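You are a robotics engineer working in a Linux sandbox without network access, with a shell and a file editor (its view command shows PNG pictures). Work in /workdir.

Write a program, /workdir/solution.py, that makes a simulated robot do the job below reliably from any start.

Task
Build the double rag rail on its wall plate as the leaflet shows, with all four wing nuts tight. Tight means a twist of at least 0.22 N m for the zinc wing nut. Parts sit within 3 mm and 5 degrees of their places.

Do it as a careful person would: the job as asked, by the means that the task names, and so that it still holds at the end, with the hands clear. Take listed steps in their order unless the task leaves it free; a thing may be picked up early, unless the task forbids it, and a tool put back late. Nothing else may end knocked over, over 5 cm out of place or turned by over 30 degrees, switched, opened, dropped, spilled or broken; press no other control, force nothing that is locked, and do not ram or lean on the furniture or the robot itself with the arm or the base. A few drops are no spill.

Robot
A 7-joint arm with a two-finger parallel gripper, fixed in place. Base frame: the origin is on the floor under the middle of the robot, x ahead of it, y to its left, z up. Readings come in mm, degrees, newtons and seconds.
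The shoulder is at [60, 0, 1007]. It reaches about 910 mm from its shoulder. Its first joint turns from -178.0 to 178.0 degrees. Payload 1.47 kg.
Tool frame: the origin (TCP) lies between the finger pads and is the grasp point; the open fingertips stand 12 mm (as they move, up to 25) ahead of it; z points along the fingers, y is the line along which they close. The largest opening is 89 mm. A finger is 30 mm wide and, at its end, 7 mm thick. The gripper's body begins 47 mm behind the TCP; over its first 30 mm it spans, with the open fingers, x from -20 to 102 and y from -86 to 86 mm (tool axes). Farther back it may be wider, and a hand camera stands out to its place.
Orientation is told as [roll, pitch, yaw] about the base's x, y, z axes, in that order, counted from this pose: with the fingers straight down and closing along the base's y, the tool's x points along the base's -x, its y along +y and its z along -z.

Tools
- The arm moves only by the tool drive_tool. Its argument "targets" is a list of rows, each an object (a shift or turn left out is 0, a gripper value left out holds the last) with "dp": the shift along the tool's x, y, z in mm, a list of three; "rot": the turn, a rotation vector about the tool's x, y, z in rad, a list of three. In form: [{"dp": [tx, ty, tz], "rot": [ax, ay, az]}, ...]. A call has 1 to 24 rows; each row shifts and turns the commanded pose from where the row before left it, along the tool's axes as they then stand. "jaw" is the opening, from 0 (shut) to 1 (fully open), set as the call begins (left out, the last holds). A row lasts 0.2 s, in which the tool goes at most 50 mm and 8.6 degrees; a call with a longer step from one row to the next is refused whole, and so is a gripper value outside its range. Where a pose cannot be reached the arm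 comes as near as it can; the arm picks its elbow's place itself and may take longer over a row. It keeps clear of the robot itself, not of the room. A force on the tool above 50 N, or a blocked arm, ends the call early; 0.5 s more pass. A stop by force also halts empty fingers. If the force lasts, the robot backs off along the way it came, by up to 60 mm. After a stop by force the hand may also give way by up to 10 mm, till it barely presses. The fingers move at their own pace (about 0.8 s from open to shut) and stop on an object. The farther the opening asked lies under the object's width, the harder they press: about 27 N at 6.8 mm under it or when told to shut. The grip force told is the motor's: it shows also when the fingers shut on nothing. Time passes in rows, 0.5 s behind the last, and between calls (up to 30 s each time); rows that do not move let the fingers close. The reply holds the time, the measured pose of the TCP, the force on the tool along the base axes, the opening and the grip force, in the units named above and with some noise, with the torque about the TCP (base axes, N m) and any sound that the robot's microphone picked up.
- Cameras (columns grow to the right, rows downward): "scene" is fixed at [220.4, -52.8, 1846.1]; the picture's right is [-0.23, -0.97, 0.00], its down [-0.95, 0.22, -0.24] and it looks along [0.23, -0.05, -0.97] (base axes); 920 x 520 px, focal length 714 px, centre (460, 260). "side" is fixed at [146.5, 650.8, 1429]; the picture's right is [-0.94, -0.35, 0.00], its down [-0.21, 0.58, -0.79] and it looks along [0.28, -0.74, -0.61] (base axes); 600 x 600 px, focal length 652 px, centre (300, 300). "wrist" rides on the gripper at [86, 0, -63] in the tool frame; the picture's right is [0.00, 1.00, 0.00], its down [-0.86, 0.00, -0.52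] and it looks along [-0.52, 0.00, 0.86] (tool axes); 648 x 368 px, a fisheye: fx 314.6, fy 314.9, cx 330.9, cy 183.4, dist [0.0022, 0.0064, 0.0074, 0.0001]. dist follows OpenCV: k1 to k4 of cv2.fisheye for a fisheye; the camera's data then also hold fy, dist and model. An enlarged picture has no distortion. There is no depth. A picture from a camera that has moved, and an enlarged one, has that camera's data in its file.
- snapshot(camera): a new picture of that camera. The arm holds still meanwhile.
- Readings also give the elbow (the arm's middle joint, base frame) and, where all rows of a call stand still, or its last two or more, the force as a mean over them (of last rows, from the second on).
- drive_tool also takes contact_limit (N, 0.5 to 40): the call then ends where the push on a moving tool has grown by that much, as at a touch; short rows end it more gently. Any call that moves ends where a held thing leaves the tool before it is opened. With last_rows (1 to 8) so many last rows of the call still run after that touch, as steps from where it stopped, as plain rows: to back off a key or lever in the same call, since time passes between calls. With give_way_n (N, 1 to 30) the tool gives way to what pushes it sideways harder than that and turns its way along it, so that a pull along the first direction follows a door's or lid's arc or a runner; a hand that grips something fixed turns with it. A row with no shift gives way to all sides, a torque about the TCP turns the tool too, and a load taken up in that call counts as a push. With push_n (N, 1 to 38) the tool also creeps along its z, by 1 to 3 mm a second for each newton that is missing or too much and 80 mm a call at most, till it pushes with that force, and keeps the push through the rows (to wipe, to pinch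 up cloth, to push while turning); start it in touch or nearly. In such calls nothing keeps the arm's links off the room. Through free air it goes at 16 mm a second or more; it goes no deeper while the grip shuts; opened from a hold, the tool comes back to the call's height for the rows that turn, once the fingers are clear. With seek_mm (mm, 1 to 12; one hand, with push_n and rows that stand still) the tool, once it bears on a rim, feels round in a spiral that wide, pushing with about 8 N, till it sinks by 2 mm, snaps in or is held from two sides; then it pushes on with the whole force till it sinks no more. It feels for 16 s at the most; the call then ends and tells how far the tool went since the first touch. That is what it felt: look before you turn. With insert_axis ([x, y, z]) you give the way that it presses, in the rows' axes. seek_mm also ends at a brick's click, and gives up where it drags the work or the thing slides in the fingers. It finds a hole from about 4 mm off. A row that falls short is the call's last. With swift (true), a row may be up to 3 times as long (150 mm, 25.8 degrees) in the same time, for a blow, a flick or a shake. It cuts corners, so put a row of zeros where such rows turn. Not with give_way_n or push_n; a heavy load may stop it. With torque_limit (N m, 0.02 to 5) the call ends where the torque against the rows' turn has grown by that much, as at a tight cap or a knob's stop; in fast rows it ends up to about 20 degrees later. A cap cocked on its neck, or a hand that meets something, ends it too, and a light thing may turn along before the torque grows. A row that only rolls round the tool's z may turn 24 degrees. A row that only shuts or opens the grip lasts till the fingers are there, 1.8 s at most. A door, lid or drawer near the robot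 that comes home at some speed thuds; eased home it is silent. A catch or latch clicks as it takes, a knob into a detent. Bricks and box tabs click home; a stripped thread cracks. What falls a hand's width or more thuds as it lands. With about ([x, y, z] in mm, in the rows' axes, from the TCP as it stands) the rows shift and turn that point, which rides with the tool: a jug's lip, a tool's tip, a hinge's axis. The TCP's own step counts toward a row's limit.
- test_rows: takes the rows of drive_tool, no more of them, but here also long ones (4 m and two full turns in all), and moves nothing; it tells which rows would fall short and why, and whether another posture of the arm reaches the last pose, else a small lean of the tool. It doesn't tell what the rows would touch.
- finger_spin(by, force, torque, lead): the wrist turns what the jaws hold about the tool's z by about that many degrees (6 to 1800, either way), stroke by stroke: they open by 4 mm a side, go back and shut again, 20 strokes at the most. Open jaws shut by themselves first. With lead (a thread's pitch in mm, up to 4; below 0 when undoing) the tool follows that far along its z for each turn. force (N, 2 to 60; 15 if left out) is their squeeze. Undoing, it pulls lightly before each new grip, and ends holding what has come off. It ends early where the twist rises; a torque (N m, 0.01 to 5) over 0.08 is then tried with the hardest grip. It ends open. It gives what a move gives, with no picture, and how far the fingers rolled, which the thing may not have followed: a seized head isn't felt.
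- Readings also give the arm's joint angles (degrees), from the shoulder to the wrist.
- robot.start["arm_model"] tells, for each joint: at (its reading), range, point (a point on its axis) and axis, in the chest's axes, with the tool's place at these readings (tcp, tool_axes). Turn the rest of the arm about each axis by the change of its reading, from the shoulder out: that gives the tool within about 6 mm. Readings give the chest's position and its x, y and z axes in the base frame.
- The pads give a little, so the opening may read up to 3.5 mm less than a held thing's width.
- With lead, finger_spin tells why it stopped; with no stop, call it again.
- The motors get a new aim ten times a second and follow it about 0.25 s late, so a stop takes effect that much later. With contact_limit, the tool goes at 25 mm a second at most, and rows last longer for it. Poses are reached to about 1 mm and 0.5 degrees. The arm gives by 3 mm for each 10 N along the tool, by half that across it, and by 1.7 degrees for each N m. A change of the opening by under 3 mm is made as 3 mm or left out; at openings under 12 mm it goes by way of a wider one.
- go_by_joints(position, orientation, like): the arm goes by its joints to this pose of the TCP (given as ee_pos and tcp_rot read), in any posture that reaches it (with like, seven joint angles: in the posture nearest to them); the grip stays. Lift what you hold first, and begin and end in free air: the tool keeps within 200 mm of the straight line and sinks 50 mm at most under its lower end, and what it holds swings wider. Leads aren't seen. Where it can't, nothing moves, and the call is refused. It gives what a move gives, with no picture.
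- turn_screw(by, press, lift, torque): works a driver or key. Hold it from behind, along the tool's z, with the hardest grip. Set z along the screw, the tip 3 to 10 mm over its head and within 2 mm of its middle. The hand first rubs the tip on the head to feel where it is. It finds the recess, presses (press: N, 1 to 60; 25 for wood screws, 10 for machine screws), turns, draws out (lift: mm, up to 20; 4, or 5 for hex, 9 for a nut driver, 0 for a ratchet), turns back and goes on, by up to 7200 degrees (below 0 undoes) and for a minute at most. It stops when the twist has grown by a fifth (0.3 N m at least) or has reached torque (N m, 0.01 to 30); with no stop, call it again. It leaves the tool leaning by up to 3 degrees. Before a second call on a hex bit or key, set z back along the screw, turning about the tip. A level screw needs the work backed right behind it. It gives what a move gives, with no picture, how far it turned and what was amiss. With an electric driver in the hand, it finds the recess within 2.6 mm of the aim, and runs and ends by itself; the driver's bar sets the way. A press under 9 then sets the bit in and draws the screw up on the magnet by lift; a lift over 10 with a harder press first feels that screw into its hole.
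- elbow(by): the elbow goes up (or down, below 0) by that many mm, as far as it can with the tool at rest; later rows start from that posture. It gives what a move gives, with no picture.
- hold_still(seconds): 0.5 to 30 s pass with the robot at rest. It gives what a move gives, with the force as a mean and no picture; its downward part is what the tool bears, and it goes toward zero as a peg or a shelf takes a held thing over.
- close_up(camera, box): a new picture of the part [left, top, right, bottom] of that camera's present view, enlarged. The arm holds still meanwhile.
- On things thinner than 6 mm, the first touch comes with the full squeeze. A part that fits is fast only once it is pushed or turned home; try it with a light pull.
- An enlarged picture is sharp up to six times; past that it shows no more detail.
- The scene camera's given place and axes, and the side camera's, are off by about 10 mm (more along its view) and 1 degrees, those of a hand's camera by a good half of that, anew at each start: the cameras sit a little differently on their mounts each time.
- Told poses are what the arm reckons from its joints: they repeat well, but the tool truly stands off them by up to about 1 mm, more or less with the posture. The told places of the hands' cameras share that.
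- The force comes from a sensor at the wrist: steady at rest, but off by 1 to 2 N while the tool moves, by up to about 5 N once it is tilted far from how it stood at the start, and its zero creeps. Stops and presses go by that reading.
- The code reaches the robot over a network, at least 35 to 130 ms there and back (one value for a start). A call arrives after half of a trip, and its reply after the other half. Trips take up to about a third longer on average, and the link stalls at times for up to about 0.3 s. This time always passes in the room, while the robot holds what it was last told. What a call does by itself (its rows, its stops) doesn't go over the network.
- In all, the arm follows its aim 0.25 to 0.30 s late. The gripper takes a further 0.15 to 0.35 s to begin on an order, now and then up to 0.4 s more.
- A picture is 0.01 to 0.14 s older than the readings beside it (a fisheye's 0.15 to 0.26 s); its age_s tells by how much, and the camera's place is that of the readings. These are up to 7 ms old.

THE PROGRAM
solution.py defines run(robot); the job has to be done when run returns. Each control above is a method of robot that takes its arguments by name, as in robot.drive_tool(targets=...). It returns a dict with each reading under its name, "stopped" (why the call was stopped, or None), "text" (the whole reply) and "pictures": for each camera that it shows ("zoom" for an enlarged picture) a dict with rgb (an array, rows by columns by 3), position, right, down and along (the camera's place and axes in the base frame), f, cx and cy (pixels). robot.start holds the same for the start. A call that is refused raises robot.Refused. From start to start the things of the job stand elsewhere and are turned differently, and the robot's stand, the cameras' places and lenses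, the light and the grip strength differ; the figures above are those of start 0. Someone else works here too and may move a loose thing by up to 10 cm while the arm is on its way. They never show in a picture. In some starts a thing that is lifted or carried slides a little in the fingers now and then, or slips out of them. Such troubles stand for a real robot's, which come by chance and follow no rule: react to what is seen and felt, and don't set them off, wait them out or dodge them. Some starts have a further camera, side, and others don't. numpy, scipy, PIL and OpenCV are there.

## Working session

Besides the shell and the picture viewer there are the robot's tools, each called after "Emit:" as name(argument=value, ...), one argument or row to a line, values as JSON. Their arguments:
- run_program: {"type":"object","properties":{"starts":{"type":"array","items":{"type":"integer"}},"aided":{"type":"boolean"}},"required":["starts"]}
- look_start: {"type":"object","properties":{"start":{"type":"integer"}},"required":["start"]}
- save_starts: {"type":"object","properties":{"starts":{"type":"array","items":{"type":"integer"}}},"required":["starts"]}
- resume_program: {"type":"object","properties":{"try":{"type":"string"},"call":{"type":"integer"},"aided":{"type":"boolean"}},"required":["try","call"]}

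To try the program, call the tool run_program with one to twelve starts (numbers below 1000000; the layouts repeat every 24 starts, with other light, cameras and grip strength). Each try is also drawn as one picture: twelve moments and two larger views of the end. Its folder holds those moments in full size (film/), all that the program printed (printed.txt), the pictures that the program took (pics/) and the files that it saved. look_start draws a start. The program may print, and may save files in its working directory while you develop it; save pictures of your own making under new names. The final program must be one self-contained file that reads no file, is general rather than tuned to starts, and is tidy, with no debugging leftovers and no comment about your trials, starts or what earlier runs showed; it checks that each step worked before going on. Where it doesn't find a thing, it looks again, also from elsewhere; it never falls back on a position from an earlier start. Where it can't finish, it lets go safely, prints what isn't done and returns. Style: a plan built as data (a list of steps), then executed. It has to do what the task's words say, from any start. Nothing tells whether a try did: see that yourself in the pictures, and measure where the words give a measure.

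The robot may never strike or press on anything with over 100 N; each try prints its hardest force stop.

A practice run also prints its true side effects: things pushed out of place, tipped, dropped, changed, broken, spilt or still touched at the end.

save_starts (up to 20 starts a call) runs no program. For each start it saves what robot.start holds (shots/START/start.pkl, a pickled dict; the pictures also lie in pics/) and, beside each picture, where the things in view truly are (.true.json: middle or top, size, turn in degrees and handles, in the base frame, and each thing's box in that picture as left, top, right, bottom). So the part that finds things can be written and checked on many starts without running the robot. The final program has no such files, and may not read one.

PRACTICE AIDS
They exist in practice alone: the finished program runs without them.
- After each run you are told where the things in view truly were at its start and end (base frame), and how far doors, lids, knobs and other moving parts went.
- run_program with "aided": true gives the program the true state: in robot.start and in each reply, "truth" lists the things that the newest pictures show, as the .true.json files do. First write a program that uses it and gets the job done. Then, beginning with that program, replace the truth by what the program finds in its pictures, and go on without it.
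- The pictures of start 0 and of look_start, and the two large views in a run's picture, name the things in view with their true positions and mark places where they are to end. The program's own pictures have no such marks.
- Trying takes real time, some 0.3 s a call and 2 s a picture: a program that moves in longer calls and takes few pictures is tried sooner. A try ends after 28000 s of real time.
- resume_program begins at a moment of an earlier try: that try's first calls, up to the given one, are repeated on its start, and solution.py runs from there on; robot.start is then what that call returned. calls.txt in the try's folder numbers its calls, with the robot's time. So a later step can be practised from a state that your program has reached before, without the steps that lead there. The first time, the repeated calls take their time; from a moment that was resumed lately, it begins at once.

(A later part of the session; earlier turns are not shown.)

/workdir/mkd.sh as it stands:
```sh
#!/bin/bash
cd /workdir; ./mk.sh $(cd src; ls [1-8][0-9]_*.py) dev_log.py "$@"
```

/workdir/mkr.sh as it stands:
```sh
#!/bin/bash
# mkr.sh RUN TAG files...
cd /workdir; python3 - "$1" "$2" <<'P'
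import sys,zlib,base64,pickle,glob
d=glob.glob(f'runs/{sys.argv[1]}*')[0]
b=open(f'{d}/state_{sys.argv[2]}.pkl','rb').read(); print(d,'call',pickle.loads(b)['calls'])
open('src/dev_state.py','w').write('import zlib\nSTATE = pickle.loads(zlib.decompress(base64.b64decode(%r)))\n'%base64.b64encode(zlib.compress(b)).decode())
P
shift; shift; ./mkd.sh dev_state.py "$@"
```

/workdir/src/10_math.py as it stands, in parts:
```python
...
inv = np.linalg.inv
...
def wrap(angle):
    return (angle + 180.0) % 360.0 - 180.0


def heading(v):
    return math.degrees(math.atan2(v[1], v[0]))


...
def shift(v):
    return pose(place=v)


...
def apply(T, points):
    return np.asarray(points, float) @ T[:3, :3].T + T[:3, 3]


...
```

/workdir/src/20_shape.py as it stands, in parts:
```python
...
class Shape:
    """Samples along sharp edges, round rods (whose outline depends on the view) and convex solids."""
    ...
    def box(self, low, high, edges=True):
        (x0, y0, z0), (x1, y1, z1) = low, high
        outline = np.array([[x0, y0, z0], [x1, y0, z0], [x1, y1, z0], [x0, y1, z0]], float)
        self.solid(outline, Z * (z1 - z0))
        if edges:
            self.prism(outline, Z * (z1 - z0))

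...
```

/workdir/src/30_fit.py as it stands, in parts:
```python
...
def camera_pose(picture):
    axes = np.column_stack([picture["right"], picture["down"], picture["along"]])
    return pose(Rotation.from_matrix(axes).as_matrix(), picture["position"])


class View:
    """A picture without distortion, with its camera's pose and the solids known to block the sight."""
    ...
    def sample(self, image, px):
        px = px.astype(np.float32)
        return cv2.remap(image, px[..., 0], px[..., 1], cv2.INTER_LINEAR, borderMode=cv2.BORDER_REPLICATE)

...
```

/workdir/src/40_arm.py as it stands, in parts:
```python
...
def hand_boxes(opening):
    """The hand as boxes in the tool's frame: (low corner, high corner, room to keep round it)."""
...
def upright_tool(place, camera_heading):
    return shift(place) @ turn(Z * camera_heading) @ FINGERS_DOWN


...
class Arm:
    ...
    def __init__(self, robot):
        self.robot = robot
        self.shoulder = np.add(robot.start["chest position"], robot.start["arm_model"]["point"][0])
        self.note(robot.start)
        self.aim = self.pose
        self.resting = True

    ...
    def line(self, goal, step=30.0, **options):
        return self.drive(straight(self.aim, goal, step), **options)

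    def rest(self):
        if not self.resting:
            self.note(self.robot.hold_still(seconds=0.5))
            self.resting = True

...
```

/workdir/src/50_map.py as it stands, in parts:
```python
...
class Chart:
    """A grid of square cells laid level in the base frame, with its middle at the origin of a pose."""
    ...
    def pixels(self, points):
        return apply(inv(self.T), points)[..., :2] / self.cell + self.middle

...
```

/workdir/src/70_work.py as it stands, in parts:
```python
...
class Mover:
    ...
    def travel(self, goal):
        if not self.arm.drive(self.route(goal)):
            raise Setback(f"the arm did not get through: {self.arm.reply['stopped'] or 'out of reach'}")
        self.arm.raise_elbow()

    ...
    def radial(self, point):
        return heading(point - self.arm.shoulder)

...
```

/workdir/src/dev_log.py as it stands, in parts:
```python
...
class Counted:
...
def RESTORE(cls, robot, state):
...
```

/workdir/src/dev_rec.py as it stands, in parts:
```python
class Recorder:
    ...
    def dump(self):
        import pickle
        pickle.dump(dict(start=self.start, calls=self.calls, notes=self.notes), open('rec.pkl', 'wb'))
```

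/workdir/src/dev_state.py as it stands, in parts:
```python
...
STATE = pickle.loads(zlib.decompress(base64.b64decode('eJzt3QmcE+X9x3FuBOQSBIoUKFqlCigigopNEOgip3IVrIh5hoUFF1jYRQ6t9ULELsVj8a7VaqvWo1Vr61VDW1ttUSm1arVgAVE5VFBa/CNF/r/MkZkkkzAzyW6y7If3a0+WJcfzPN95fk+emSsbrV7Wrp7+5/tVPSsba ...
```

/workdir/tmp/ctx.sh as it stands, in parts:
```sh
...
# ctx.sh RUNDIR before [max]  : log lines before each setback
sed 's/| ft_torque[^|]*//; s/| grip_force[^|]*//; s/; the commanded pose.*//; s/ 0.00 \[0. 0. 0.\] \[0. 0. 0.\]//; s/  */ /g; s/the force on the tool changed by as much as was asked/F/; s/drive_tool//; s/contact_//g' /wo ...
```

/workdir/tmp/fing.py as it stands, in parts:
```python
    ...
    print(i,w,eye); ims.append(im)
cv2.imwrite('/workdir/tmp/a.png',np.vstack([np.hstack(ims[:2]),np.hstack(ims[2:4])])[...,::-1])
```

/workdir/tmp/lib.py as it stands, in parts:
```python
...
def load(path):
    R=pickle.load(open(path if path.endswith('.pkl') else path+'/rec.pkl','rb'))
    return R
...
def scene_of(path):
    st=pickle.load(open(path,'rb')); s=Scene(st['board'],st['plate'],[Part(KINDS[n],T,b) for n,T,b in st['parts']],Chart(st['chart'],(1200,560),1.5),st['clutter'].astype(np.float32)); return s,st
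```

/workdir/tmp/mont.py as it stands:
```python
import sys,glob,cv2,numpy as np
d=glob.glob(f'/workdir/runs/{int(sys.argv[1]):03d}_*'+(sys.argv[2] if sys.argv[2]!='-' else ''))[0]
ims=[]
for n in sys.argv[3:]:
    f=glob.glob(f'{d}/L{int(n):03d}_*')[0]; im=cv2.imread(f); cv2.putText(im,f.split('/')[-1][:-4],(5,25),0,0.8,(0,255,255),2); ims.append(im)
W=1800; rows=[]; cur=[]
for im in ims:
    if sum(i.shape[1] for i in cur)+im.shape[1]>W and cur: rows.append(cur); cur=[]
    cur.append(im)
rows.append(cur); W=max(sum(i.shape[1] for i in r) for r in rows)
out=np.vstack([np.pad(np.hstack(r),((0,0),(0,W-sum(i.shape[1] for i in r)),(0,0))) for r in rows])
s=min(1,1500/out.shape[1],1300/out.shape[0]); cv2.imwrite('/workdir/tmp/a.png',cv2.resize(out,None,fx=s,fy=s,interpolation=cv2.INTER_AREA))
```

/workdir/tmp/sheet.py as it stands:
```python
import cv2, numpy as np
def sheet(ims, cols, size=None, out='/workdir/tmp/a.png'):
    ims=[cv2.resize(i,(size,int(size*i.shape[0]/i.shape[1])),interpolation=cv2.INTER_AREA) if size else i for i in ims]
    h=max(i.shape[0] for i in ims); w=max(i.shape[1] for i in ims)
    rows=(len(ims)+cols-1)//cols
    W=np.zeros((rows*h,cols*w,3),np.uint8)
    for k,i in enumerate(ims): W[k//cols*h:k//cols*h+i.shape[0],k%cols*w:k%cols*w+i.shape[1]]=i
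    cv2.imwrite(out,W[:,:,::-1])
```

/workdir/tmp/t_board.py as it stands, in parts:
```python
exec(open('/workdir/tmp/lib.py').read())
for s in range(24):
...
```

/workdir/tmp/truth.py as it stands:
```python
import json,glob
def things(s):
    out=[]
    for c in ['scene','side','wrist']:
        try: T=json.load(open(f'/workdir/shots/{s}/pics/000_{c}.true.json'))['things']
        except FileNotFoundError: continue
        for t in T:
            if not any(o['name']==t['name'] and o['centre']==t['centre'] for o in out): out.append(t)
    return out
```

View /workdir/runs/027_start21/pics/1117_side.png

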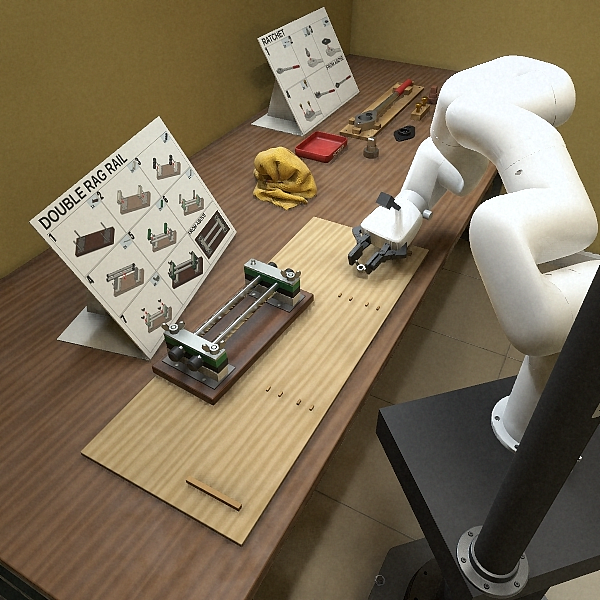

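View /workdir/runs/027_start21/pics/1116_scene.png

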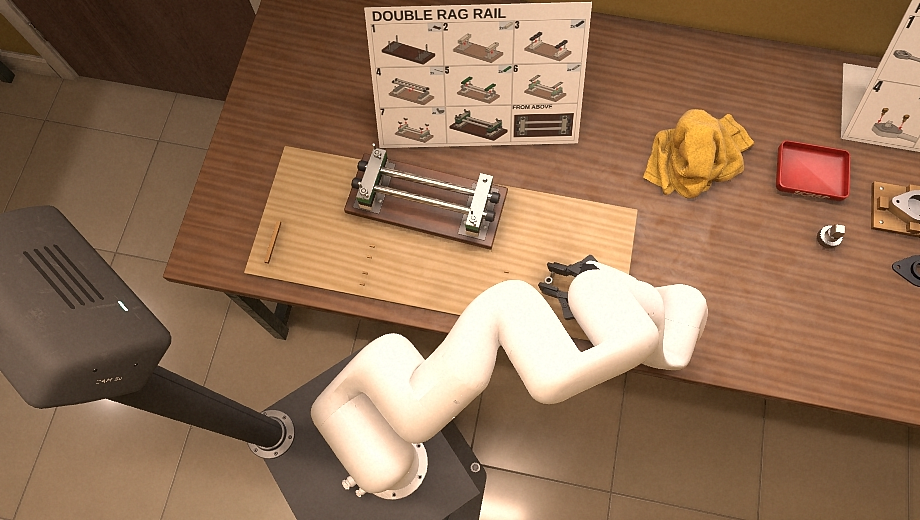

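```bash
cd /workdir; cat src/50_map.py | sed -n 1,202p; ls runs/021_start21/pics | wc -l
```

```text
# ---------------------------------------------------------------------------
# Finding things on a map of the table, seen from above
# ---------------------------------------------------------------------------

class Chart:
    """A grid of square cells laid level in the base frame, with its middle at the origin of a pose."""

    def __init__(self, T, size, cell):
        self.T, self.cell = T, cell
        self.shape = (round(size[1] / cell), round(size[0] / cell))
        self.middle = (np.array(self.shape[::-1]) - 1) / 2
        self.points = self.place(np.stack(np.indices(self.shape)[::-1], -1))

    def place(self, px):
        flat = (np.asarray(px) - self.middle) * self.cell
        return apply(self.T, np.concatenate([flat, np.zeros_like(flat[..., :1])], -1))

    def pixels(self, points):
        return apply(inv(self.T), points)[..., :2] / self.cell + self.middle

    def paint(self, image, points, value, grow=0.0):
        """Fills the outline of the points, grown by so many mm."""
        hull = cv2.convexHull(self.pixels(points).round().astype(np.int32))
        cv2.fillConvexPoly(image, hull, value)
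        if grow:
            cv2.polylines(image, [hull], True, value, max(1, round(2 * grow / self.cell)))

    def matches(self, layers, rate, angles, apart, count, border=cv2.BORDER_CONSTANT):
        """The best places for a pattern, as (score, pose).

        rate(mean) gives the pattern's score everywhere; mean(layer, x, y, length, width) is that
        layer's mean over a rectangle in the pattern's own frame.
        """
        side = int(math.hypot(*self.shape))
        best, best_angle = np.full(self.shape, -1e9, np.float32), np.zeros(self.shape)
        for angle in angles:
            warp = cv2.getRotationMatrix2D(tuple(self.middle), angle, 1.0)
            warp[:, 2] += side / 2 - self.middle
            turned = [cv2.warpAffine(layer, warp, (side, side), borderMode=border) for layer in layers]

            def mean(layer, x, y, length, width):
                box = cv2.blur(turned[layer], tuple(round(n / self.cell) // 2 * 2 + 1 for n in (length, width)))
                return np.roll(box, (-round(y / self.cell), -round(x / self.cell)), (0, 1))

            score = cv2.warpAffine(rate(mean), warp, self.shape[::-1], flags=cv2.WARP_INVERSE_MAP | cv2.INTER_LINEAR)
            best_angle[score > best] = angle
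            best = np.maximum(best, score)
        found = []
        for _ in range(count):
            row, column = np.unravel_index(best.argmax(), self.shape)
            T = shift(self.place([column, row])) @ turn(Z * (heading(self.T[:3, 0]) + best_angle[row, column]))
            found.append((float(best[row, column]), T))
            self.paint(best, apply(T, corners(apart)), -1e9)
        return found


def contrast(mean, layer, length, width, band):
    """How much more of a layer lies in a rectangle than in a band round it."""
    inner, outer = length * width, (length + 2 * band) * (width + 2 * band)
    inside = mean(layer, 0, 0, length, width)
    return inside - (mean(layer, 0, 0, length + 2 * band, width + 2 * band) * outer - inside * inner) / (outer - inner)


def hues(rgb):
    """Colours as green over red, blue over green, and brightness, all in logarithms."""
    red, green, blue = np.moveaxis(np.log(rgb + 3.0), -1, 0)
    return np.stack([green - red, blue - green, green], -1)


def likeness(hue, model, tolerance):
    return np.exp(-0.5 * np.sum(((hue - model) / tolerance) ** 2, -1)).astype(np.float32)


TABLE_HUE = np.array([-0.12, 0.0, -0.37])     # measured from the board's, as are all hues below
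WOOD_TOLERANCE = np.array([0.045, 0.08, 0.4])


def find_board(view, around):
    """The likeliest pose of the board before a point: a light patch of its size in the darker table top."""
    chart = Chart(shift([around[0] + 350, around[1], BOARD_Z]), (1200, 1800), 8.0)
    hue = hues(view.sample(cv2.blur(view.rgb, (5, 5)), view.pixels(chart.points)))
    seen = view.shows(chart.points.reshape(-1, 3)).reshape(chart.shape)
    cv2.setRNGSeed(0)
    _, _, shades = cv2.kmeans((hue[seen] / WOOD_TOLERANCE).astype(np.float32), 20, None,
                              (cv2.TERM_CRITERIA_MAX_ITER, 20, 0), 2, cv2.KMEANS_PP_CENTERS)
    length, width = BOARD_SIZE[:2]

    def rate(mean):
        light = np.maximum(contrast(mean, 0, length, width, 16) + contrast(mean, 0, length, width, 48), 0)
        dark = np.maximum(-contrast(mean, 1, length, width, 16) - contrast(mean, 1, length, width, 48), 0)
        return np.sqrt(light * dark) + light / 4

    found = []
    for shade in shades * WOOD_TOLERANCE:
        layers = [likeness(hue, shade + offset, WOOD_TOLERANCE) * seen for offset in (0, TABLE_HUE)]
        found += chart.matches(layers, rate, np.arange(0, 180, 3.0), (0, 0, 0), 1)
    return max(found, key=lambda match: match[0])


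def mosaic(chart, views):
    """The chart's colours, each cell from the view that looks most steeply on it, and which cells are seen."""
    points = chart.points.reshape(-1, 3)
    steepness = np.array([unit(view.camera[:3, 3] - points)[:, 2] * view.shows(points) for view in views])
    colours = np.array([view.sample(view.rgb, view.pixels(chart.points)).reshape(-1, 3) for view in views])
    rgb = colours[steepness.argmax(0), np.arange(len(points))]
    return rgb.reshape(*chart.shape, 3), steepness.max(0).reshape(chart.shape) > 0


def ramp(values, low, high):
    return np.clip((values - low) / (high - low), 0, 1).astype(np.float32)


def disc(diameter):
    return cv2.getStructuringElement(cv2.MORPH_ELLIPSE, (round(diameter) // 2 * 2 + 1,) * 2)


class Survey:
    """The board and the table round it, sorted by colour."""

    def __init__(self, views, board):
        self.chart = chart = Chart(board @ shift([0, 30, 5]), (1200, 560), 1.5)
        rgb, seen = mosaic(chart, views)
        local = apply(inv(board), chart.points)[..., :2]
        beyond = (np.abs(local) - BOARD_SIZE[:2] / 2).max(-1)
        hue = hues(rgb)
        hue -= np.median(hue[seen & (beyond < -10)], 0)
        tint = (hue[..., 0] - TABLE_HUE[0] * (beyond > 3)).astype(np.float32)
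        self.green = ramp(hue[..., 0], 0.28, 0.4)
        self.dark = ramp(hue[..., 2], -0.15, -0.55)
        self.cloth = (hue[..., 1] < -0.4) & (hue[..., 0] < 0.15) & seen
        self.bulky = self.big_patches(((tint > 0.15) | self.cloth | ~seen) & (local[..., 1] > 0) & (beyond > 8))
        self.bulky &= local[..., 1] > BOARD_SIZE[1] / 2
        self.steel = ramp(tint, 0.04, 0.1) * (1 - self.green)
        self.table_edge = self.near_edge(1 - ramp(tint, 0.05, 0.12))
        free = seen & (cv2.dilate(self.bulky, disc(7)) == 0) & (np.abs(local[..., 0]) < 540)
        free &= apply(inv(self.table_edge), chart.points)[..., 1] > 1
        sheen = cv2.morphologyEx(cv2.blur(tint * free, (5, 5)), cv2.MORPH_OPEN, disc(41))
        self.grey = ramp(tint - np.maximum(cv2.blur(sheen, (9, 9)), 0), 0.04, 0.1) * (1 - self.green) * free
        self.green *= free
        steps = cv2.morphologyEx(hue[..., 2].astype(np.float32), cv2.MORPH_GRADIENT, disc(3))
        self.busy = ramp(steps, 0.12, 0.35) * free * np.where(np.abs(beyond) < 4, 0.4, 1).astype(np.float32)

    @staticmethod
    def big_patches(mask):
        """The parts of a mask that are wider than any part of the kit, with their small holes filled."""
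        _, labels, stats, _ = cv2.connectedComponentsWithStats((~mask).astype(np.uint8), connectivity=4)
        filled = (mask | (stats[labels, cv2.CC_STAT_AREA] < 9000)).astype(np.uint8)
        return cv2.dilate(cv2.morphologyEx(filled, cv2.MORPH_OPEN, disc(36)), disc(11)) & filled

    def near_edge(self, wood):
        def rate(mean):
            return mean(0, 0, 12, 900, 21) - mean(0, 0, -12, 900, 21)

        local = apply(inv(self.chart.T), self.chart.points)
        wood[(local[..., 1] > -150) | (np.abs(local[..., 0]) > 450)] = 1
        return self.chart.matches([wood], rate, np.arange(-6, 6.1, 0.5), (0, 0, 0), 1, cv2.BORDER_REPLICATE)[0][1]

    def clutter(self):
        """The height to keep above: big things behind the board are taken to rise steeply from their rims."""
        cloth = cv2.dilate(self.cloth.astype(np.uint8), disc(9)) > 0
        rise = [np.minimum(2.2 * self.chart.cell * cv2.distanceTransform(mask, cv2.DIST_L2, 5), top)
                for mask, top in ((self.bulky, 80), (self.bulky & ~cloth, 270))]
        return TABLE_Z + np.maximum(*rise)

    def plate(self):
        def rate(mean):
            feet = [mean(0, x, 0, 50, 110) for x in (-STUD_X, STUD_X)]
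            return np.minimum(*feet) - mean(0, 0, 0, 150, 110) + contrast(mean, 1, *PLATE_SIZE[:2], 10)

        _, T = self.chart.matches([self.steel, self.dark], rate, np.arange(0, 180, 2.0), (0, 0, 0), 1)[0]
        return shift(Z * (BOARD_Z - T[2, 3])) @ T

    def strike(self, points, views):
        """Leaves a thing that is accounted for out of all further searches."""
        eye = min((view.camera[:3, 3] for view in views), key=lambda place: norm(place - points.mean(0)))
        cast = eye + (points - eye) * ((self.chart.T[2, 3] - eye[2]) / (points[:, 2:] - eye[2]))
        for layer in (self.green, self.grey, self.busy):
            self.chart.paint(layer, np.vstack([points, cast]), 0.0, 2.5)

    def spots(self, colour, count):
        """Where things of this colour seem to lie, as level poses."""
        def block(mean):
            return contrast(mean, 0, 112, 24, 9)

        def bar(mean):
            caps = np.minimum(mean(1, -CAP_X, 0, 12, 14), mean(1, CAP_X, 0, 12, 14))
            return contrast(mean, 0, 290, 9, 12) * (0.5 + 0.5 * caps)

        def small(mean):
            grey, busy = (np.maximum(contrast(mean, layer, 36, 21, 8), 0) for layer in (0, 1))
            return np.sqrt(grey * busy)

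        layers, rate, step, apart, least = {
            "green": ([self.green], block, 5, (150, 36, 0), 0.3),
            "black": ([self.grey * self.dark], block, 5, (150, 36, 0), 0.3),
            "pale": ([self.grey * (1 - self.dark)], block, 5, (150, 36, 0), 0.3),
            "capped": ([self.grey, self.dark], bar, 1.5, (400, 30, 0), 0.25),
            "small": ([self.grey, self.busy], small, 30, (56, 40, 0), 0.12)}[colour]
        return [T for score, T in self.chart.matches(layers, rate, np.arange(0, 180, step), apart, count)
                if score > least]


420
```

```bash
cd /workdir; cat > tmp/t1.py <<'E'
exec(open('/workdir/tmp/lib.py').read())
import json
s,st=scene_of('/workdir/runs/021_start21/state_12.pkl')
corr=inv(st['told'])@st['mount']
files=sorted(glob.glob('/workdir/runs/021_start21/pics/*_zoom.json'),key=lambda f:int(f.split('/')[-1].split('_')[0]))
J=[json.load(open(f)) for f in files]
print(J[0].keys())
tiles=[(f,j) for f,j in zip(files,J) if j['position'][2]>1150]
print([f.split('/')[-1] for f,j in tiles])
ims=[]
for f,j in tiles[-4:]+tiles[-8:-4]:
    j['rgb']=cv2.imread(f.replace('.json','.png'))[...,::-1]
    v=View(j,camera_pose(j),corr,[])
    loc=apply(inv(s.board),v.camera[:3,3])
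    if abs(loc[0])<200: continue
    c=Chart(s.board@shift([335*np.sign(loc[0]),-72,9]),(80,140),0.25)
    im=np.clip(v.sample(v.rgb,v.pixels(c.points)),0,255).astype(np.uint8).copy()
    for y in (-43,43): cv2.line(im,(0,int(280+y*4)),(20,int(280+y*4)),(255,0,0))
    ims.append(im); print(loc)
cv2.imwrite('/workdir/tmp/a.png',np.hstack(ims)[...,::-1])
E
python3 tmp/t1.py
```

```text
dict_keys(['position', 'right', 'down', 'along', 'f', 'cx', 'cy', 'age_s'])
['005_zoom.json', '010_zoom.json', '014_zoom.json', '019_zoom.json', '023_zoom.json', '717_zoom.json', '722_zoom.json', '727_zoom.json', '731_zoom.json', '893_zoom.json', '898_zoom.json', '903_zoom.json', '907_zoom.json', '1146_zoom.json', '1150_zoom.json', '1155_zoom.json', '1159_zoom.json']
[-337.07    8.53  448.66]
[352.03   7.73 449.79]
[-296.31   47.42  449.06]
[393.28  49.52 448.56]
```

View /workdir/tmp/a.png

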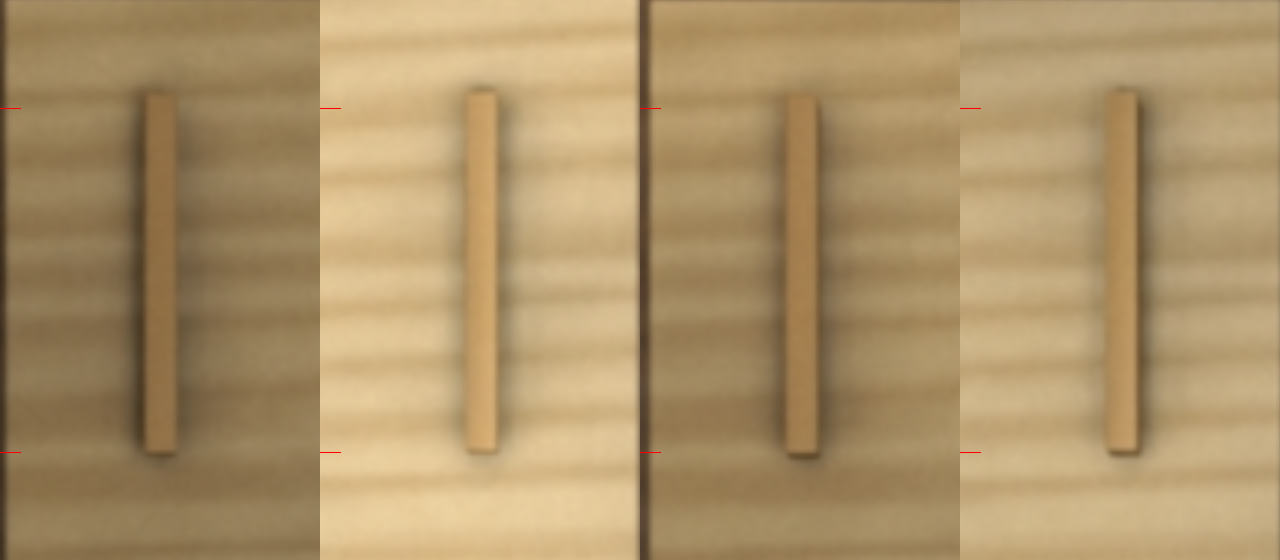

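```bash
cd /workdir; cat > src/e12.py <<'E'
def run(robot):
    B = RESTORE(Fitter, Counted(robot), STATE)
    A = B.arm
    A.aim = A.pose
    cam = camera_pose(robot.snapshot(camera='side')['pictures']['side'])
    A.line(shift(Z * 180) @ A.aim)
    out = []
    p = np.array([470., 260, 1000])
    for yaw in (0, 90, 180, -90):
        sight = heading(p - cam[:3, 3])
        T = upright_tool(p, A.radial(p) + wrap(sight + yaw - A.radial(p)))
        try: B.travel(T)
        except Setback as e: print(e); continue
        A.rest()
        pic = robot.snapshot(camera='side')['pictures']['side']
        v = View(pic, camera_pose(pic), np.eye(4), [])
        c = v.pixels(apply(A.pose, [0, 0, -110]))
        z = robot.close_up(camera='side', box=[int(max(c[0] - 190, 0)), int(max(c[1] - 190, 0)), int(min(c[0] + 190, 600)), int(min(c[1] + 190, 600))])['pictures']['zoom']
        out.append((z, A.pose, A.opening))
    pickle.dump(out, open('hand.pkl', 'wb'))
E
./mkr.sh 021_start21 12 e12.py
```

```text
runs/021_start21 call 483
```

Emit:
resume_program(
  try="021_start21",
  call=1049,
)

```text
start 21: the program crashed; ended at 1561 s after 2 calls; force stops 0; side effects: rr nut2 is still touched; picture: runs/028_start21/film.png
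truly, at the start (base frame, mm): wall plate middle [389.0, 401.0, 791.0], turned 131.0 degrees; spacer block middle [121.0, 350.0, 758.0], turned 30.0 degrees; lower saddle middle [188.0, 532.0, 756.0], turned -153.0 degrees; upper clamp middle [214.0, 641.0, 756.0], turned -13.0 degrees; steel strap middle [84.0, 498.0, 760.0], turned -45.0 degrees; rail bar middle [334.0, 274.0, 760.0], turned -45.0 degrees; spacer block middle [706.0, 119.0, 759.0], turned 176.0 degrees; lower saddle middle [565.0, 208.0, 756.0], turned -45.0 degrees; upper clamp middle [609.0, 164.0, 756.0], turned -45.0 degrees; steel strap middle [557.0, 23.0, 760.0], turned -45.0 degrees; rail bar middle [293.0, 233.0, 760.0], turned -45.0 degrees; zinc wing nut middle [173.0, 378.0, 757.0], turned -122.0 degrees; zinc wing nut middle [276.0, 572.0, 757.0], turned 104.0 degrees; zinc wing nut middle [584.0, 295.0, 757.0], turned -60.0 degrees; zinc wing nut middle [446.0, 32.0, 757.0], turned -147.0 degrees; rail board middle [371.0, 311.0, 749.0], turned -45.0 degrees
truly, at the end (base frame, mm): wall plate middle [389.0, 401.0, 791.0], turned 131.0 degrees; spacer block middle [463.0, 318.0, 780.0], turned -49.0 degrees; lower saddle middle [317.0, 483.0, 797.0], turned 131.0 degrees; upper clamp middle [317.0, 484.0, 812.0], turned -49.0 degrees; steel strap middle [318.0, 484.0, 822.0], turned -49.0 degrees; rail bar middle [405.0, 414.0, 805.0], turned -49.0 degrees; spacer block middle [317.0, 484.0, 780.0], turned 131.0 degrees; lower saddle middle [463.0, 318.0, 797.0], turned -49.0 degrees; upper clamp middle [463.0, 318.0, 812.0], turned -49.0 degrees; steel strap middle [463.0, 318.0, 822.0], turned -49.0 degrees; rail bar middle [376.0, 387.0, 805.0], turned -49.0 degrees;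 zinc wing nut middle [285.0, 455.0, 834.0], turned 88.0 degrees; zinc wing nut middle [429.0, 289.0, 834.0], turned 68.0 degrees; zinc wing nut middle [495.0, 119.0, 948.0], turned 16.0 degrees; zinc wing nut middle [349.0, 512.0, 834.0], turned 81.0 degrees; rail board middle [371.0, 311.0, 749.0], turned -45.0 degrees
Traceback (most recent call last):
  File "solution.py", line 2014, in run
    T = upright_tool(p, A.radial(p) + wrap(sight + yaw - A.radial(p)))
                        ^^^^^^^^
AttributeError: 'Arm' object has no attribute 'radial'
```

```bash
cd /workdir; sed -i 's/A.radial/B.radial/g' src/e12.py; ./mkr.sh 021_start21 12 e12.py
```

```text
runs/021_start21 call 483
```

Emit:
resume_program(
  try="021_start21",
  call=1049,
)

```text
start 21: the program ran to its end; ended at 1585 s after 19 calls; force stops 0; side effects: rr nut2 is still touched; picture: runs/029_start21/film.png
truly, at the start (base frame, mm): wall plate middle [389.0, 401.0, 791.0], turned 131.0 degrees; spacer block middle [121.0, 350.0, 758.0], turned 30.0 degrees; lower saddle middle [188.0, 532.0, 756.0], turned -153.0 degrees; upper clamp middle [214.0, 641.0, 756.0], turned -13.0 degrees; steel strap middle [84.0, 498.0, 760.0], turned -45.0 degrees; rail bar middle [334.0, 274.0, 760.0], turned -45.0 degrees; spacer block middle [706.0, 119.0, 759.0], turned 176.0 degrees; lower saddle middle [565.0, 208.0, 756.0], turned -45.0 degrees; upper clamp middle [609.0, 164.0, 756.0], turned -45.0 degrees; steel strap middle [557.0, 23.0, 760.0], turned -45.0 degrees; rail bar middle [293.0, 233.0, 760.0], turned -45.0 degrees; zinc wing nut middle [173.0, 378.0, 757.0], turned -122.0 degrees; zinc wing nut middle [276.0, 572.0, 757.0], turned 104.0 degrees; zinc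 wing nut middle [584.0, 295.0, 757.0], turned -60.0 degrees; zinc wing nut middle [446.0, 32.0, 757.0], turned -147.0 degrees; rail board middle [371.0, 311.0, 749.0], turned -45.0 degrees
truly, at the end (base frame, mm): wall plate middle [389.0, 401.0, 791.0], turned 131.0 degrees; spacer block middle [463.0, 318.0, 780.0], turned -49.0 degrees; lower saddle middle [317.0, 483.0, 797.0], turned 131.0 degrees; upper clamp middle [317.0, 484.0, 812.0], turned -49.0 degrees; steel strap middle [318.0, 484.0, 822.0], turned -49.0 degrees; rail bar middle [405.0, 414.0, 805.0], turned -49.0 degrees; spacer block middle [317.0, 484.0, 780.0], turned 131.0 degrees; lower saddle middle [463.0, 318.0, 797.0], turned -49.0 degrees; upper clamp middle [463.0, 318.0, 812.0], turned -49.0 degrees; steel strap middle [463.0, 318.0, 822.0], turned -49.0 degrees; rail bar middle [376.0, 387.0, 805.0], turned -49.0 degrees; zinc wing nut middle [285.0, 455.0, 834.0], turned 88.0 degrees; zinc wing nut middle [429.0, 289.0, 834.0], turned 68.0 degrees; zinc wing nut middle [476.0, 270.0, 984.0], turned 163.0 degrees; zinc wing nut middle [349.0, 512.0, 834.0], turned 81.0 degrees; rail board middle [371.0, 311.0, 749.0], turned -45.0 degrees
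```

```bash
cd /workdir; cat > tmp/t1.py <<'E'
exec(open('/workdir/tmp/lib.py').read())
out=pickle.load(open('/workdir/runs/029_start21/hand.pkl','rb'))
ims=[]
for z,T,op in out:
    v=View(z,camera_pose(z),np.eye(4),[]); im=z['rgb'].copy()
    for lo,hi,_ in hand_boxes(op)[-4:]:
        s=Shape(3.0); s.box(np.array(lo,float),np.array(hi,float))
        for u in v.pixels(apply(T,s.points)): cv2.circle(im,(int(u[0]),int(u[1])),1,(255,0,0),-1)
    ims.append(cv2.resize(im,(640,640)))
while len(ims)<4: ims.append(ims[0]*0)
cv2.imwrite('/workdir/tmp/a.png',np.vstack([np.hstack(ims[:2]),np.hstack(ims[2:])])[...,::-1])
E
python3 tmp/t1.py
```

```text
(no output)
```

View /workdir/tmp/a.png

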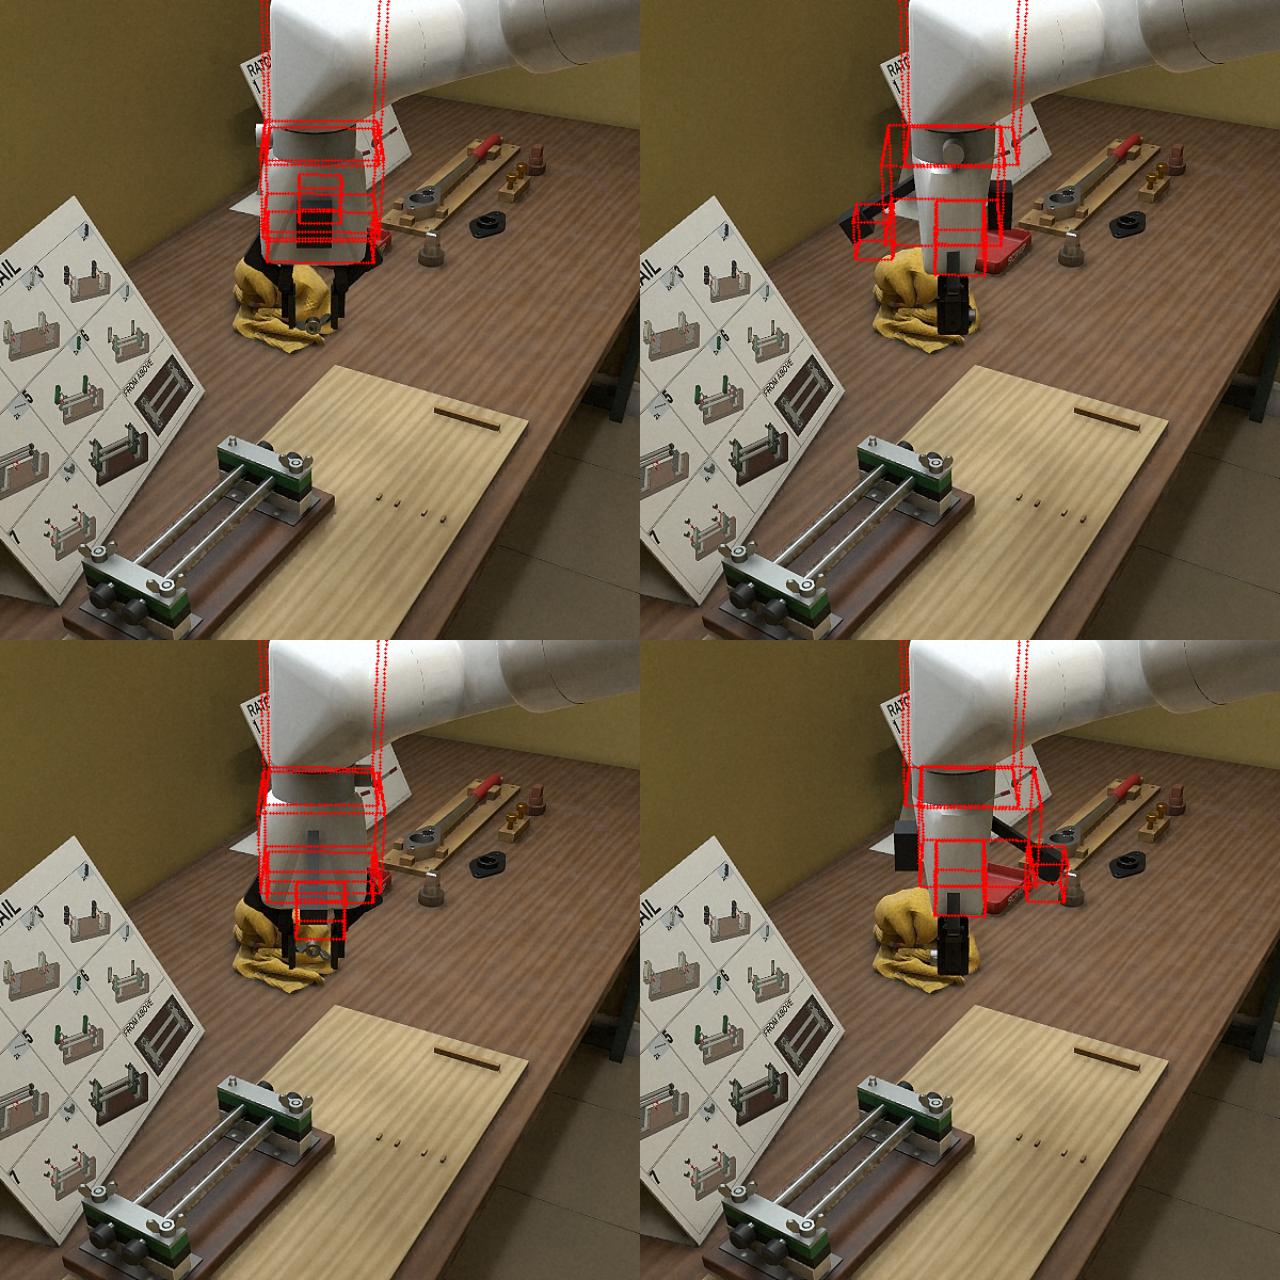

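```bash
cd /workdir; grep -B3 -A4 -E 'left the tool;.*measured one$|thud' runs/0*/log.txt | grep -E 'shut|thud|left the tool|examine' | grep -v '!!!' | sed 's/; the commanded.*//; s/| contact_force[^|]*//; s/| ft_torque[^|]*//; s/  */ /g; s/runs.//; s/.log.txt//' | cut -c1-230 | head -40; grep -h ' held ' runs/021*/log.txt | awk -F'moved' '{print $2}' | tr -d '[]' | awk '{m=sqrt($1^2+$2^2+$3^2); r=sqrt($4^2+$5^2+$6^2); if (m>3||r>5) print}' | head -20
```

```text
019_start0: call 781 drive_tool {'torque_limit': 0.12} t: 1008.9 | ee_pos: [465.5, -9.5, 857.8] | tcp_rot: [0.1, 0.6, -120.3] | gripper_width: 0.0 | grip_force: 21.1 | stopped in row 3: the held thing left the tool
021_start18-225 c992 t1388 shut width 37.2 force 21.3 [0.1, -0.5, 0.6] 0.00 [-12.5 0.6 15.9] [56.5 77.1 56.5]
021_start18: call 1000 drive_tool {'contact_limit': np.float64(8.804724166558046)} t: 1400.1 | ee_pos: [485.8, 155.7, 777.5] | tcp_rot: [0.0, 73.8, 95.4] | gripper_width: 4.0 | grip_force: 19.1 | stopped in row 9: the held thing l
021_start18-229 c1010 t1411 examine wing nut 0.34 [484.9 162.1 758.8] [-1.5 -1.2 96.7]
021_start18-268 c1136 t1621 examine wing nut 0.57 [500.8 90.6 757.1] [ -6.6 -114.2 -112. ]
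021_start18: call 1144 drive_tool {'jaw': 0.0} t: 1640.6 | ee_pos: [496.9, 103.2, 774.5] | tcp_rot: [-0.2, -0.1, -78.6] | mean force: [0.13, -0.08, 2.93] | gripper_width: 0.0 | grip_force: 16.0 | stopped in row 1: the held thing l
021_start18-271 c1144 t1641 shut width 0.0 force 16.0 [-0.5, 0.0, 0.7] 0.00 [-13. 1.9 17. ] [-57.1 76.9 -56.6]
021_start18-274 c1178 t1682 examine wing nut 0.48 [488.7 69.6 756.9] [ 62.1 -91.3 -102.6]
021_start21-154 c649 t906 shut width 38.1 force 27.1 [-0.3, -0.3, 0.0] 0.00 [-11.5 0.4 18.7] [-46.2 45.3 -82.6]
021_start21: call 655 drive_tool {} t: 912.1 | ee_pos: [109.8, 446.5, 883.2] | tcp_rot: [2.8, -4.4, -39.5] | gripper_width: 26.4 | grip_force: 1.2 | heard: thud | stopped in row 5: the held thing left the tool
021_start21-159 c688 t950 examine wing nut 0.52 [175.1 412.8 755.7] [ -2.1 -156.3 -89. ]
021_start21-270 c1068 t1590 shut width 16.1 force 28.5 [-0.8, -0.7, 0.0] 0.00 [ 0.6 -0.5 16.5] [179.4 0.1 -0.5]
021_start21: call 1073 drive_tool {} t: 1596.5 | ee_pos: [493.8, 267.3, 878.9] | tcp_rot: [-1.3, -0.2, -113.5] | gripper_width: 0.0 | grip_force: 23.3 | stopped in row 9: the held thing left the tool
021_start21-274 c1106 t1637 examine wing nut 0.55 [481.6 252.1 755.7] [ 42.7 -138. -77.5]
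021_start4-202 c808 t1106 examine wing nut 0.53 [ 48.4 489.5 746.6] [-91. -91.6 52. ]
021_start4: call 816 drive_tool {'jaw': 0.0} t: 1132.8 | ee_pos: [453.2, 111.2, 779.5] | tcp_rot: [0.3, -0.2, -104.4] | mean force: [-0.42, -0.55, 3.81] | gripper_width: 0.0 | grip_force: 22.1 | stopped in row 1: the held thing le
021_start4-205 c816 t1133 shut width 0.0 force 22.1 [-0.2, -0.2, 1.6] 0.00 [-11. -5.4 31.5] [-88.3 16.2 11.8]
021_start4-208 c851 t1175 examine wing nut 0.51 [454.1 99.8 748. ] [75.7 74. 94.1]
021_start4-262 c1017 t1450 shut width 38.0 force 28.3 [-0.2, -0.7, 0.3] 0.00 [-12.3 2.3 17.8] [46.6 48. 80.8]
021_start4: call 1019 drive_tool {} t: 1452.8 | ee_pos: [35.1, 487.0, 880.5] | tcp_rot: [-0.3, -0.3, 0.7] | gripper_width: 0.0 | grip_force: 15.8 | heard: thud | stopped in row 4: the held thing left the tool
021_start4-265 c1059 t1491 examine wing nut 0.53 [ 99.6 506.2 757. ] [ -22.1 -103.9 91.7]
021_start4-268 c1067 t1512 shut width 37.2 force 27.6 [-0.6, -0.1, 1.1] 0.00 [-12.7 -0. 16.8] [56.5 76.5 56.5]
021_start4: call 1073 drive_tool {} t: 1519.8 | ee_pos: [275.7, 426.9, 886.4] | tcp_rot: [19.3, -16.7, -47.0] | gripper_width: 0.0 | grip_force: 18.1 | heard: thud | stopped in row 14: the held thing left the tool
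021_start4-273 c1107 t1557 examine wing nut 0.50 [302.8 445.8 757.2] [ 64.4 89.3 107.4]
021_start7- 76 c387 t496 shut width 25.9 force 24.2 [0.3, -0.4, -0.1] 0.00 [-0.8 -0.3 24.2] [179.6 -0.4 0.2]
021_start7: call 389 drive_tool {} t: 499.3 | ee_pos: [497.3, 223.1, 888.7] | tcp_rot: [18.8, 2.9, 170.9] | gripper_width: 0.0 | grip_force: 19.3 | stopped in row 4: the held thing left the tool
021_start7- 79 c424 t536 examine upper clamp 0.64 [501.2 239. 753.6] [-90.4 8.6 -9.3]
  0.2  1.8 -1.8 -11.2  -1.4  -0.1
  4.5 -9.7  3.4 10.4 -0.2 -4.1
  1.8 -0.3  0.6  -0.6 -10.8  12.8
 -0.2  0.  -0.   0.7 -0.3  7.1
 0.  0.  3.7 0.1 0.1 0.1
 -0.2 -0.   3.9  0.6  0.1 -0.1
 -0.2  0.  -0.2 -0.   0.1  5.7
 -0.4 -6.1 -2.5 3.7 6.7 4.2
  1.8 -0.   2.2 0.  5.9 0.1
```

```bash
cd /workdir; grep ' held ' runs/021*/log.txt | awk -F'moved' '{s=$2; gsub(/[\[\]]/,"",s); split(s,a," "); m=sqrt(a[1]^2+a[2]^2+a[3]^2); r=sqrt(a[4]^2+a[5]^2+a[6]^2); if (m>2.5||r>5) print}' | sed 's/  */ /g; s/runs.021_//; s/.log.txt//' | cut -c1-150; sed -n '/^266 /,/^273 /p' runs/021_start4/log.txt | sed 's/  */ /g' | cut -c1-150
```

```text
start18: 18 c174 t221 held spacer block 0.83 [ 2.3 -0.3 22.1] [-174.7 -0.1 -2.8] moved [ 0.2 1.8 -1.8] [-11.2 -1.4 -0.1]
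start18:168 c789 t1052 held wing nut 0.25 [ 8.8 -12.6 28.6] [-68.2 -67.1 64.8] moved [ 4.5 -9.7 3.4] [10.4 -0.2 -4.1]
start18:219 c971 t1350 held wing nut 0.66 [13.3 -2.4 18.6] [-76.6 56.2 -51.8] moved [ 1.8 -0.3 0.6] [ -0.6 -10.8 12.8]
start2:237 c1068 t1510 held wing nut 0.57 [-0.2 -0.1 16.6] [-11.4 178.6 -0.7] moved [-0.2 0. -0. ] [ 0.7 -0.3 7.1]
start21: 70 c369 t490 held upper clamp 0.74 [-0.5 -0. 27.8] [-179.9 0.1 -0.1] moved [0. 0. 3.7] [0.1 0.1 0.1]
start21: 88 c425 t563 held steel strap 0.79 [-1.1 0. 21.8] [179.2 -0.3 0.3] moved [-0.2 -0. 3.9] [ 0.6 0.1 -0.1]
start21:225 c924 t1339 held wing nut 0.59 [ 0.4 -0. 16.3] [179.7 9. 0.4] moved [-0.2 0. -0.2] [-0. 0.1 5.7]
start4:156 c653 t870 held wing nut 0.65 [-12.7 0.2 22.3] [-75.5 78.9 -67.2] moved [-0.5 -2.7 -0. ] [-0.5 -0.1 -3.6]
start4:212 c864 t1203 held wing nut 0.39 [-8.6 -5.5 24.5] [-86.3 17.3 20.5] moved [-0.4 -6.1 -2.5] [3.7 6.7 4.2]
start7: 27 c205 t266 held spacer block 0.77 [-0.9 -0.1 25.9] [179. 0.2 16.5] moved [-0.3 -0.4 2.9] [ 0.1 0.1 -0. ]
start7: 46 c269 t347 held lower saddle 0.70 [-10.8 -0.1 38.6] [ 0.1 -144.1 0.3] moved [ 1.8 -0. 2.2] [0. 5.9 0.1]
start7:256 c1014 t1438 held wing nut 0.57 [-0.2 -0. 17. ] [-179.3 -0.2 -0.8] moved [-0.6 -2.8 0. ] [ 0.2 -1. 0.3]
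266 c1060 t1491 grasp open 45 width 37 bite 4.0 polar [498. 86. 774. 0. -0. 143.] 0.00 [-12.5 -0. 16.7] [56.1 75.9 57.2]
267 c1064 t1505 hover wing nut 0.58 [ 99.9 506. 756.7] [ -21.6 -103.1 92.3] moved [ 0.3 -0.3 -0.2] [-0.5 0.7 0.2]
268 c1067 t1512 shut width 37.2 force 27.6 [-0.6, -0.1, 1.1] 0.00 [-12.7 -0. 16.8] [56.5 76.5 56.5]
269 c1071 t1516 held wing nut 0.66 [-13.2 0.1 17.1] [56.8 76.6 56.1] moved [-0.5 0.1 0.3] [-0. 0.3 -0.3]
270 c1072 t1516 berth [443. 20. 778. -64. -37. -60.] 0.00 [487.1 141.7 760.4] [ -11.8 17.8 -146. ]
 call 1073 drive_tool {} t: 1519.8 | ee_pos: [275.7, 426.9, 886.4] | tcp_rot: [19.3, -16.7, -47.0] | contact_force: [-0.1, -0.6, 0.5] | ft_torque: [0.
271 c1073 t1520 !!! screw on the far right wing nut: the arm did not get through: stopped in row 14: the held thing left the tool; the commanded pose 
272 c1099 t1548 plate 0.71 [445.3 416.3 749. ] [ 0. -0. -45.1] moved [ 0.2 -0. 0.1] [ 0. 0. -0.]
273 c1107 t1557 examine wing nut 0.50 [302.8 445.8 757.2] [ 64.4 89.3 107.4]
```

```bash
cd /workdir; python3 tmp/mont.py 021 start4 269 219 156 2>&1 | tail -2
```

```text
(no output)
```

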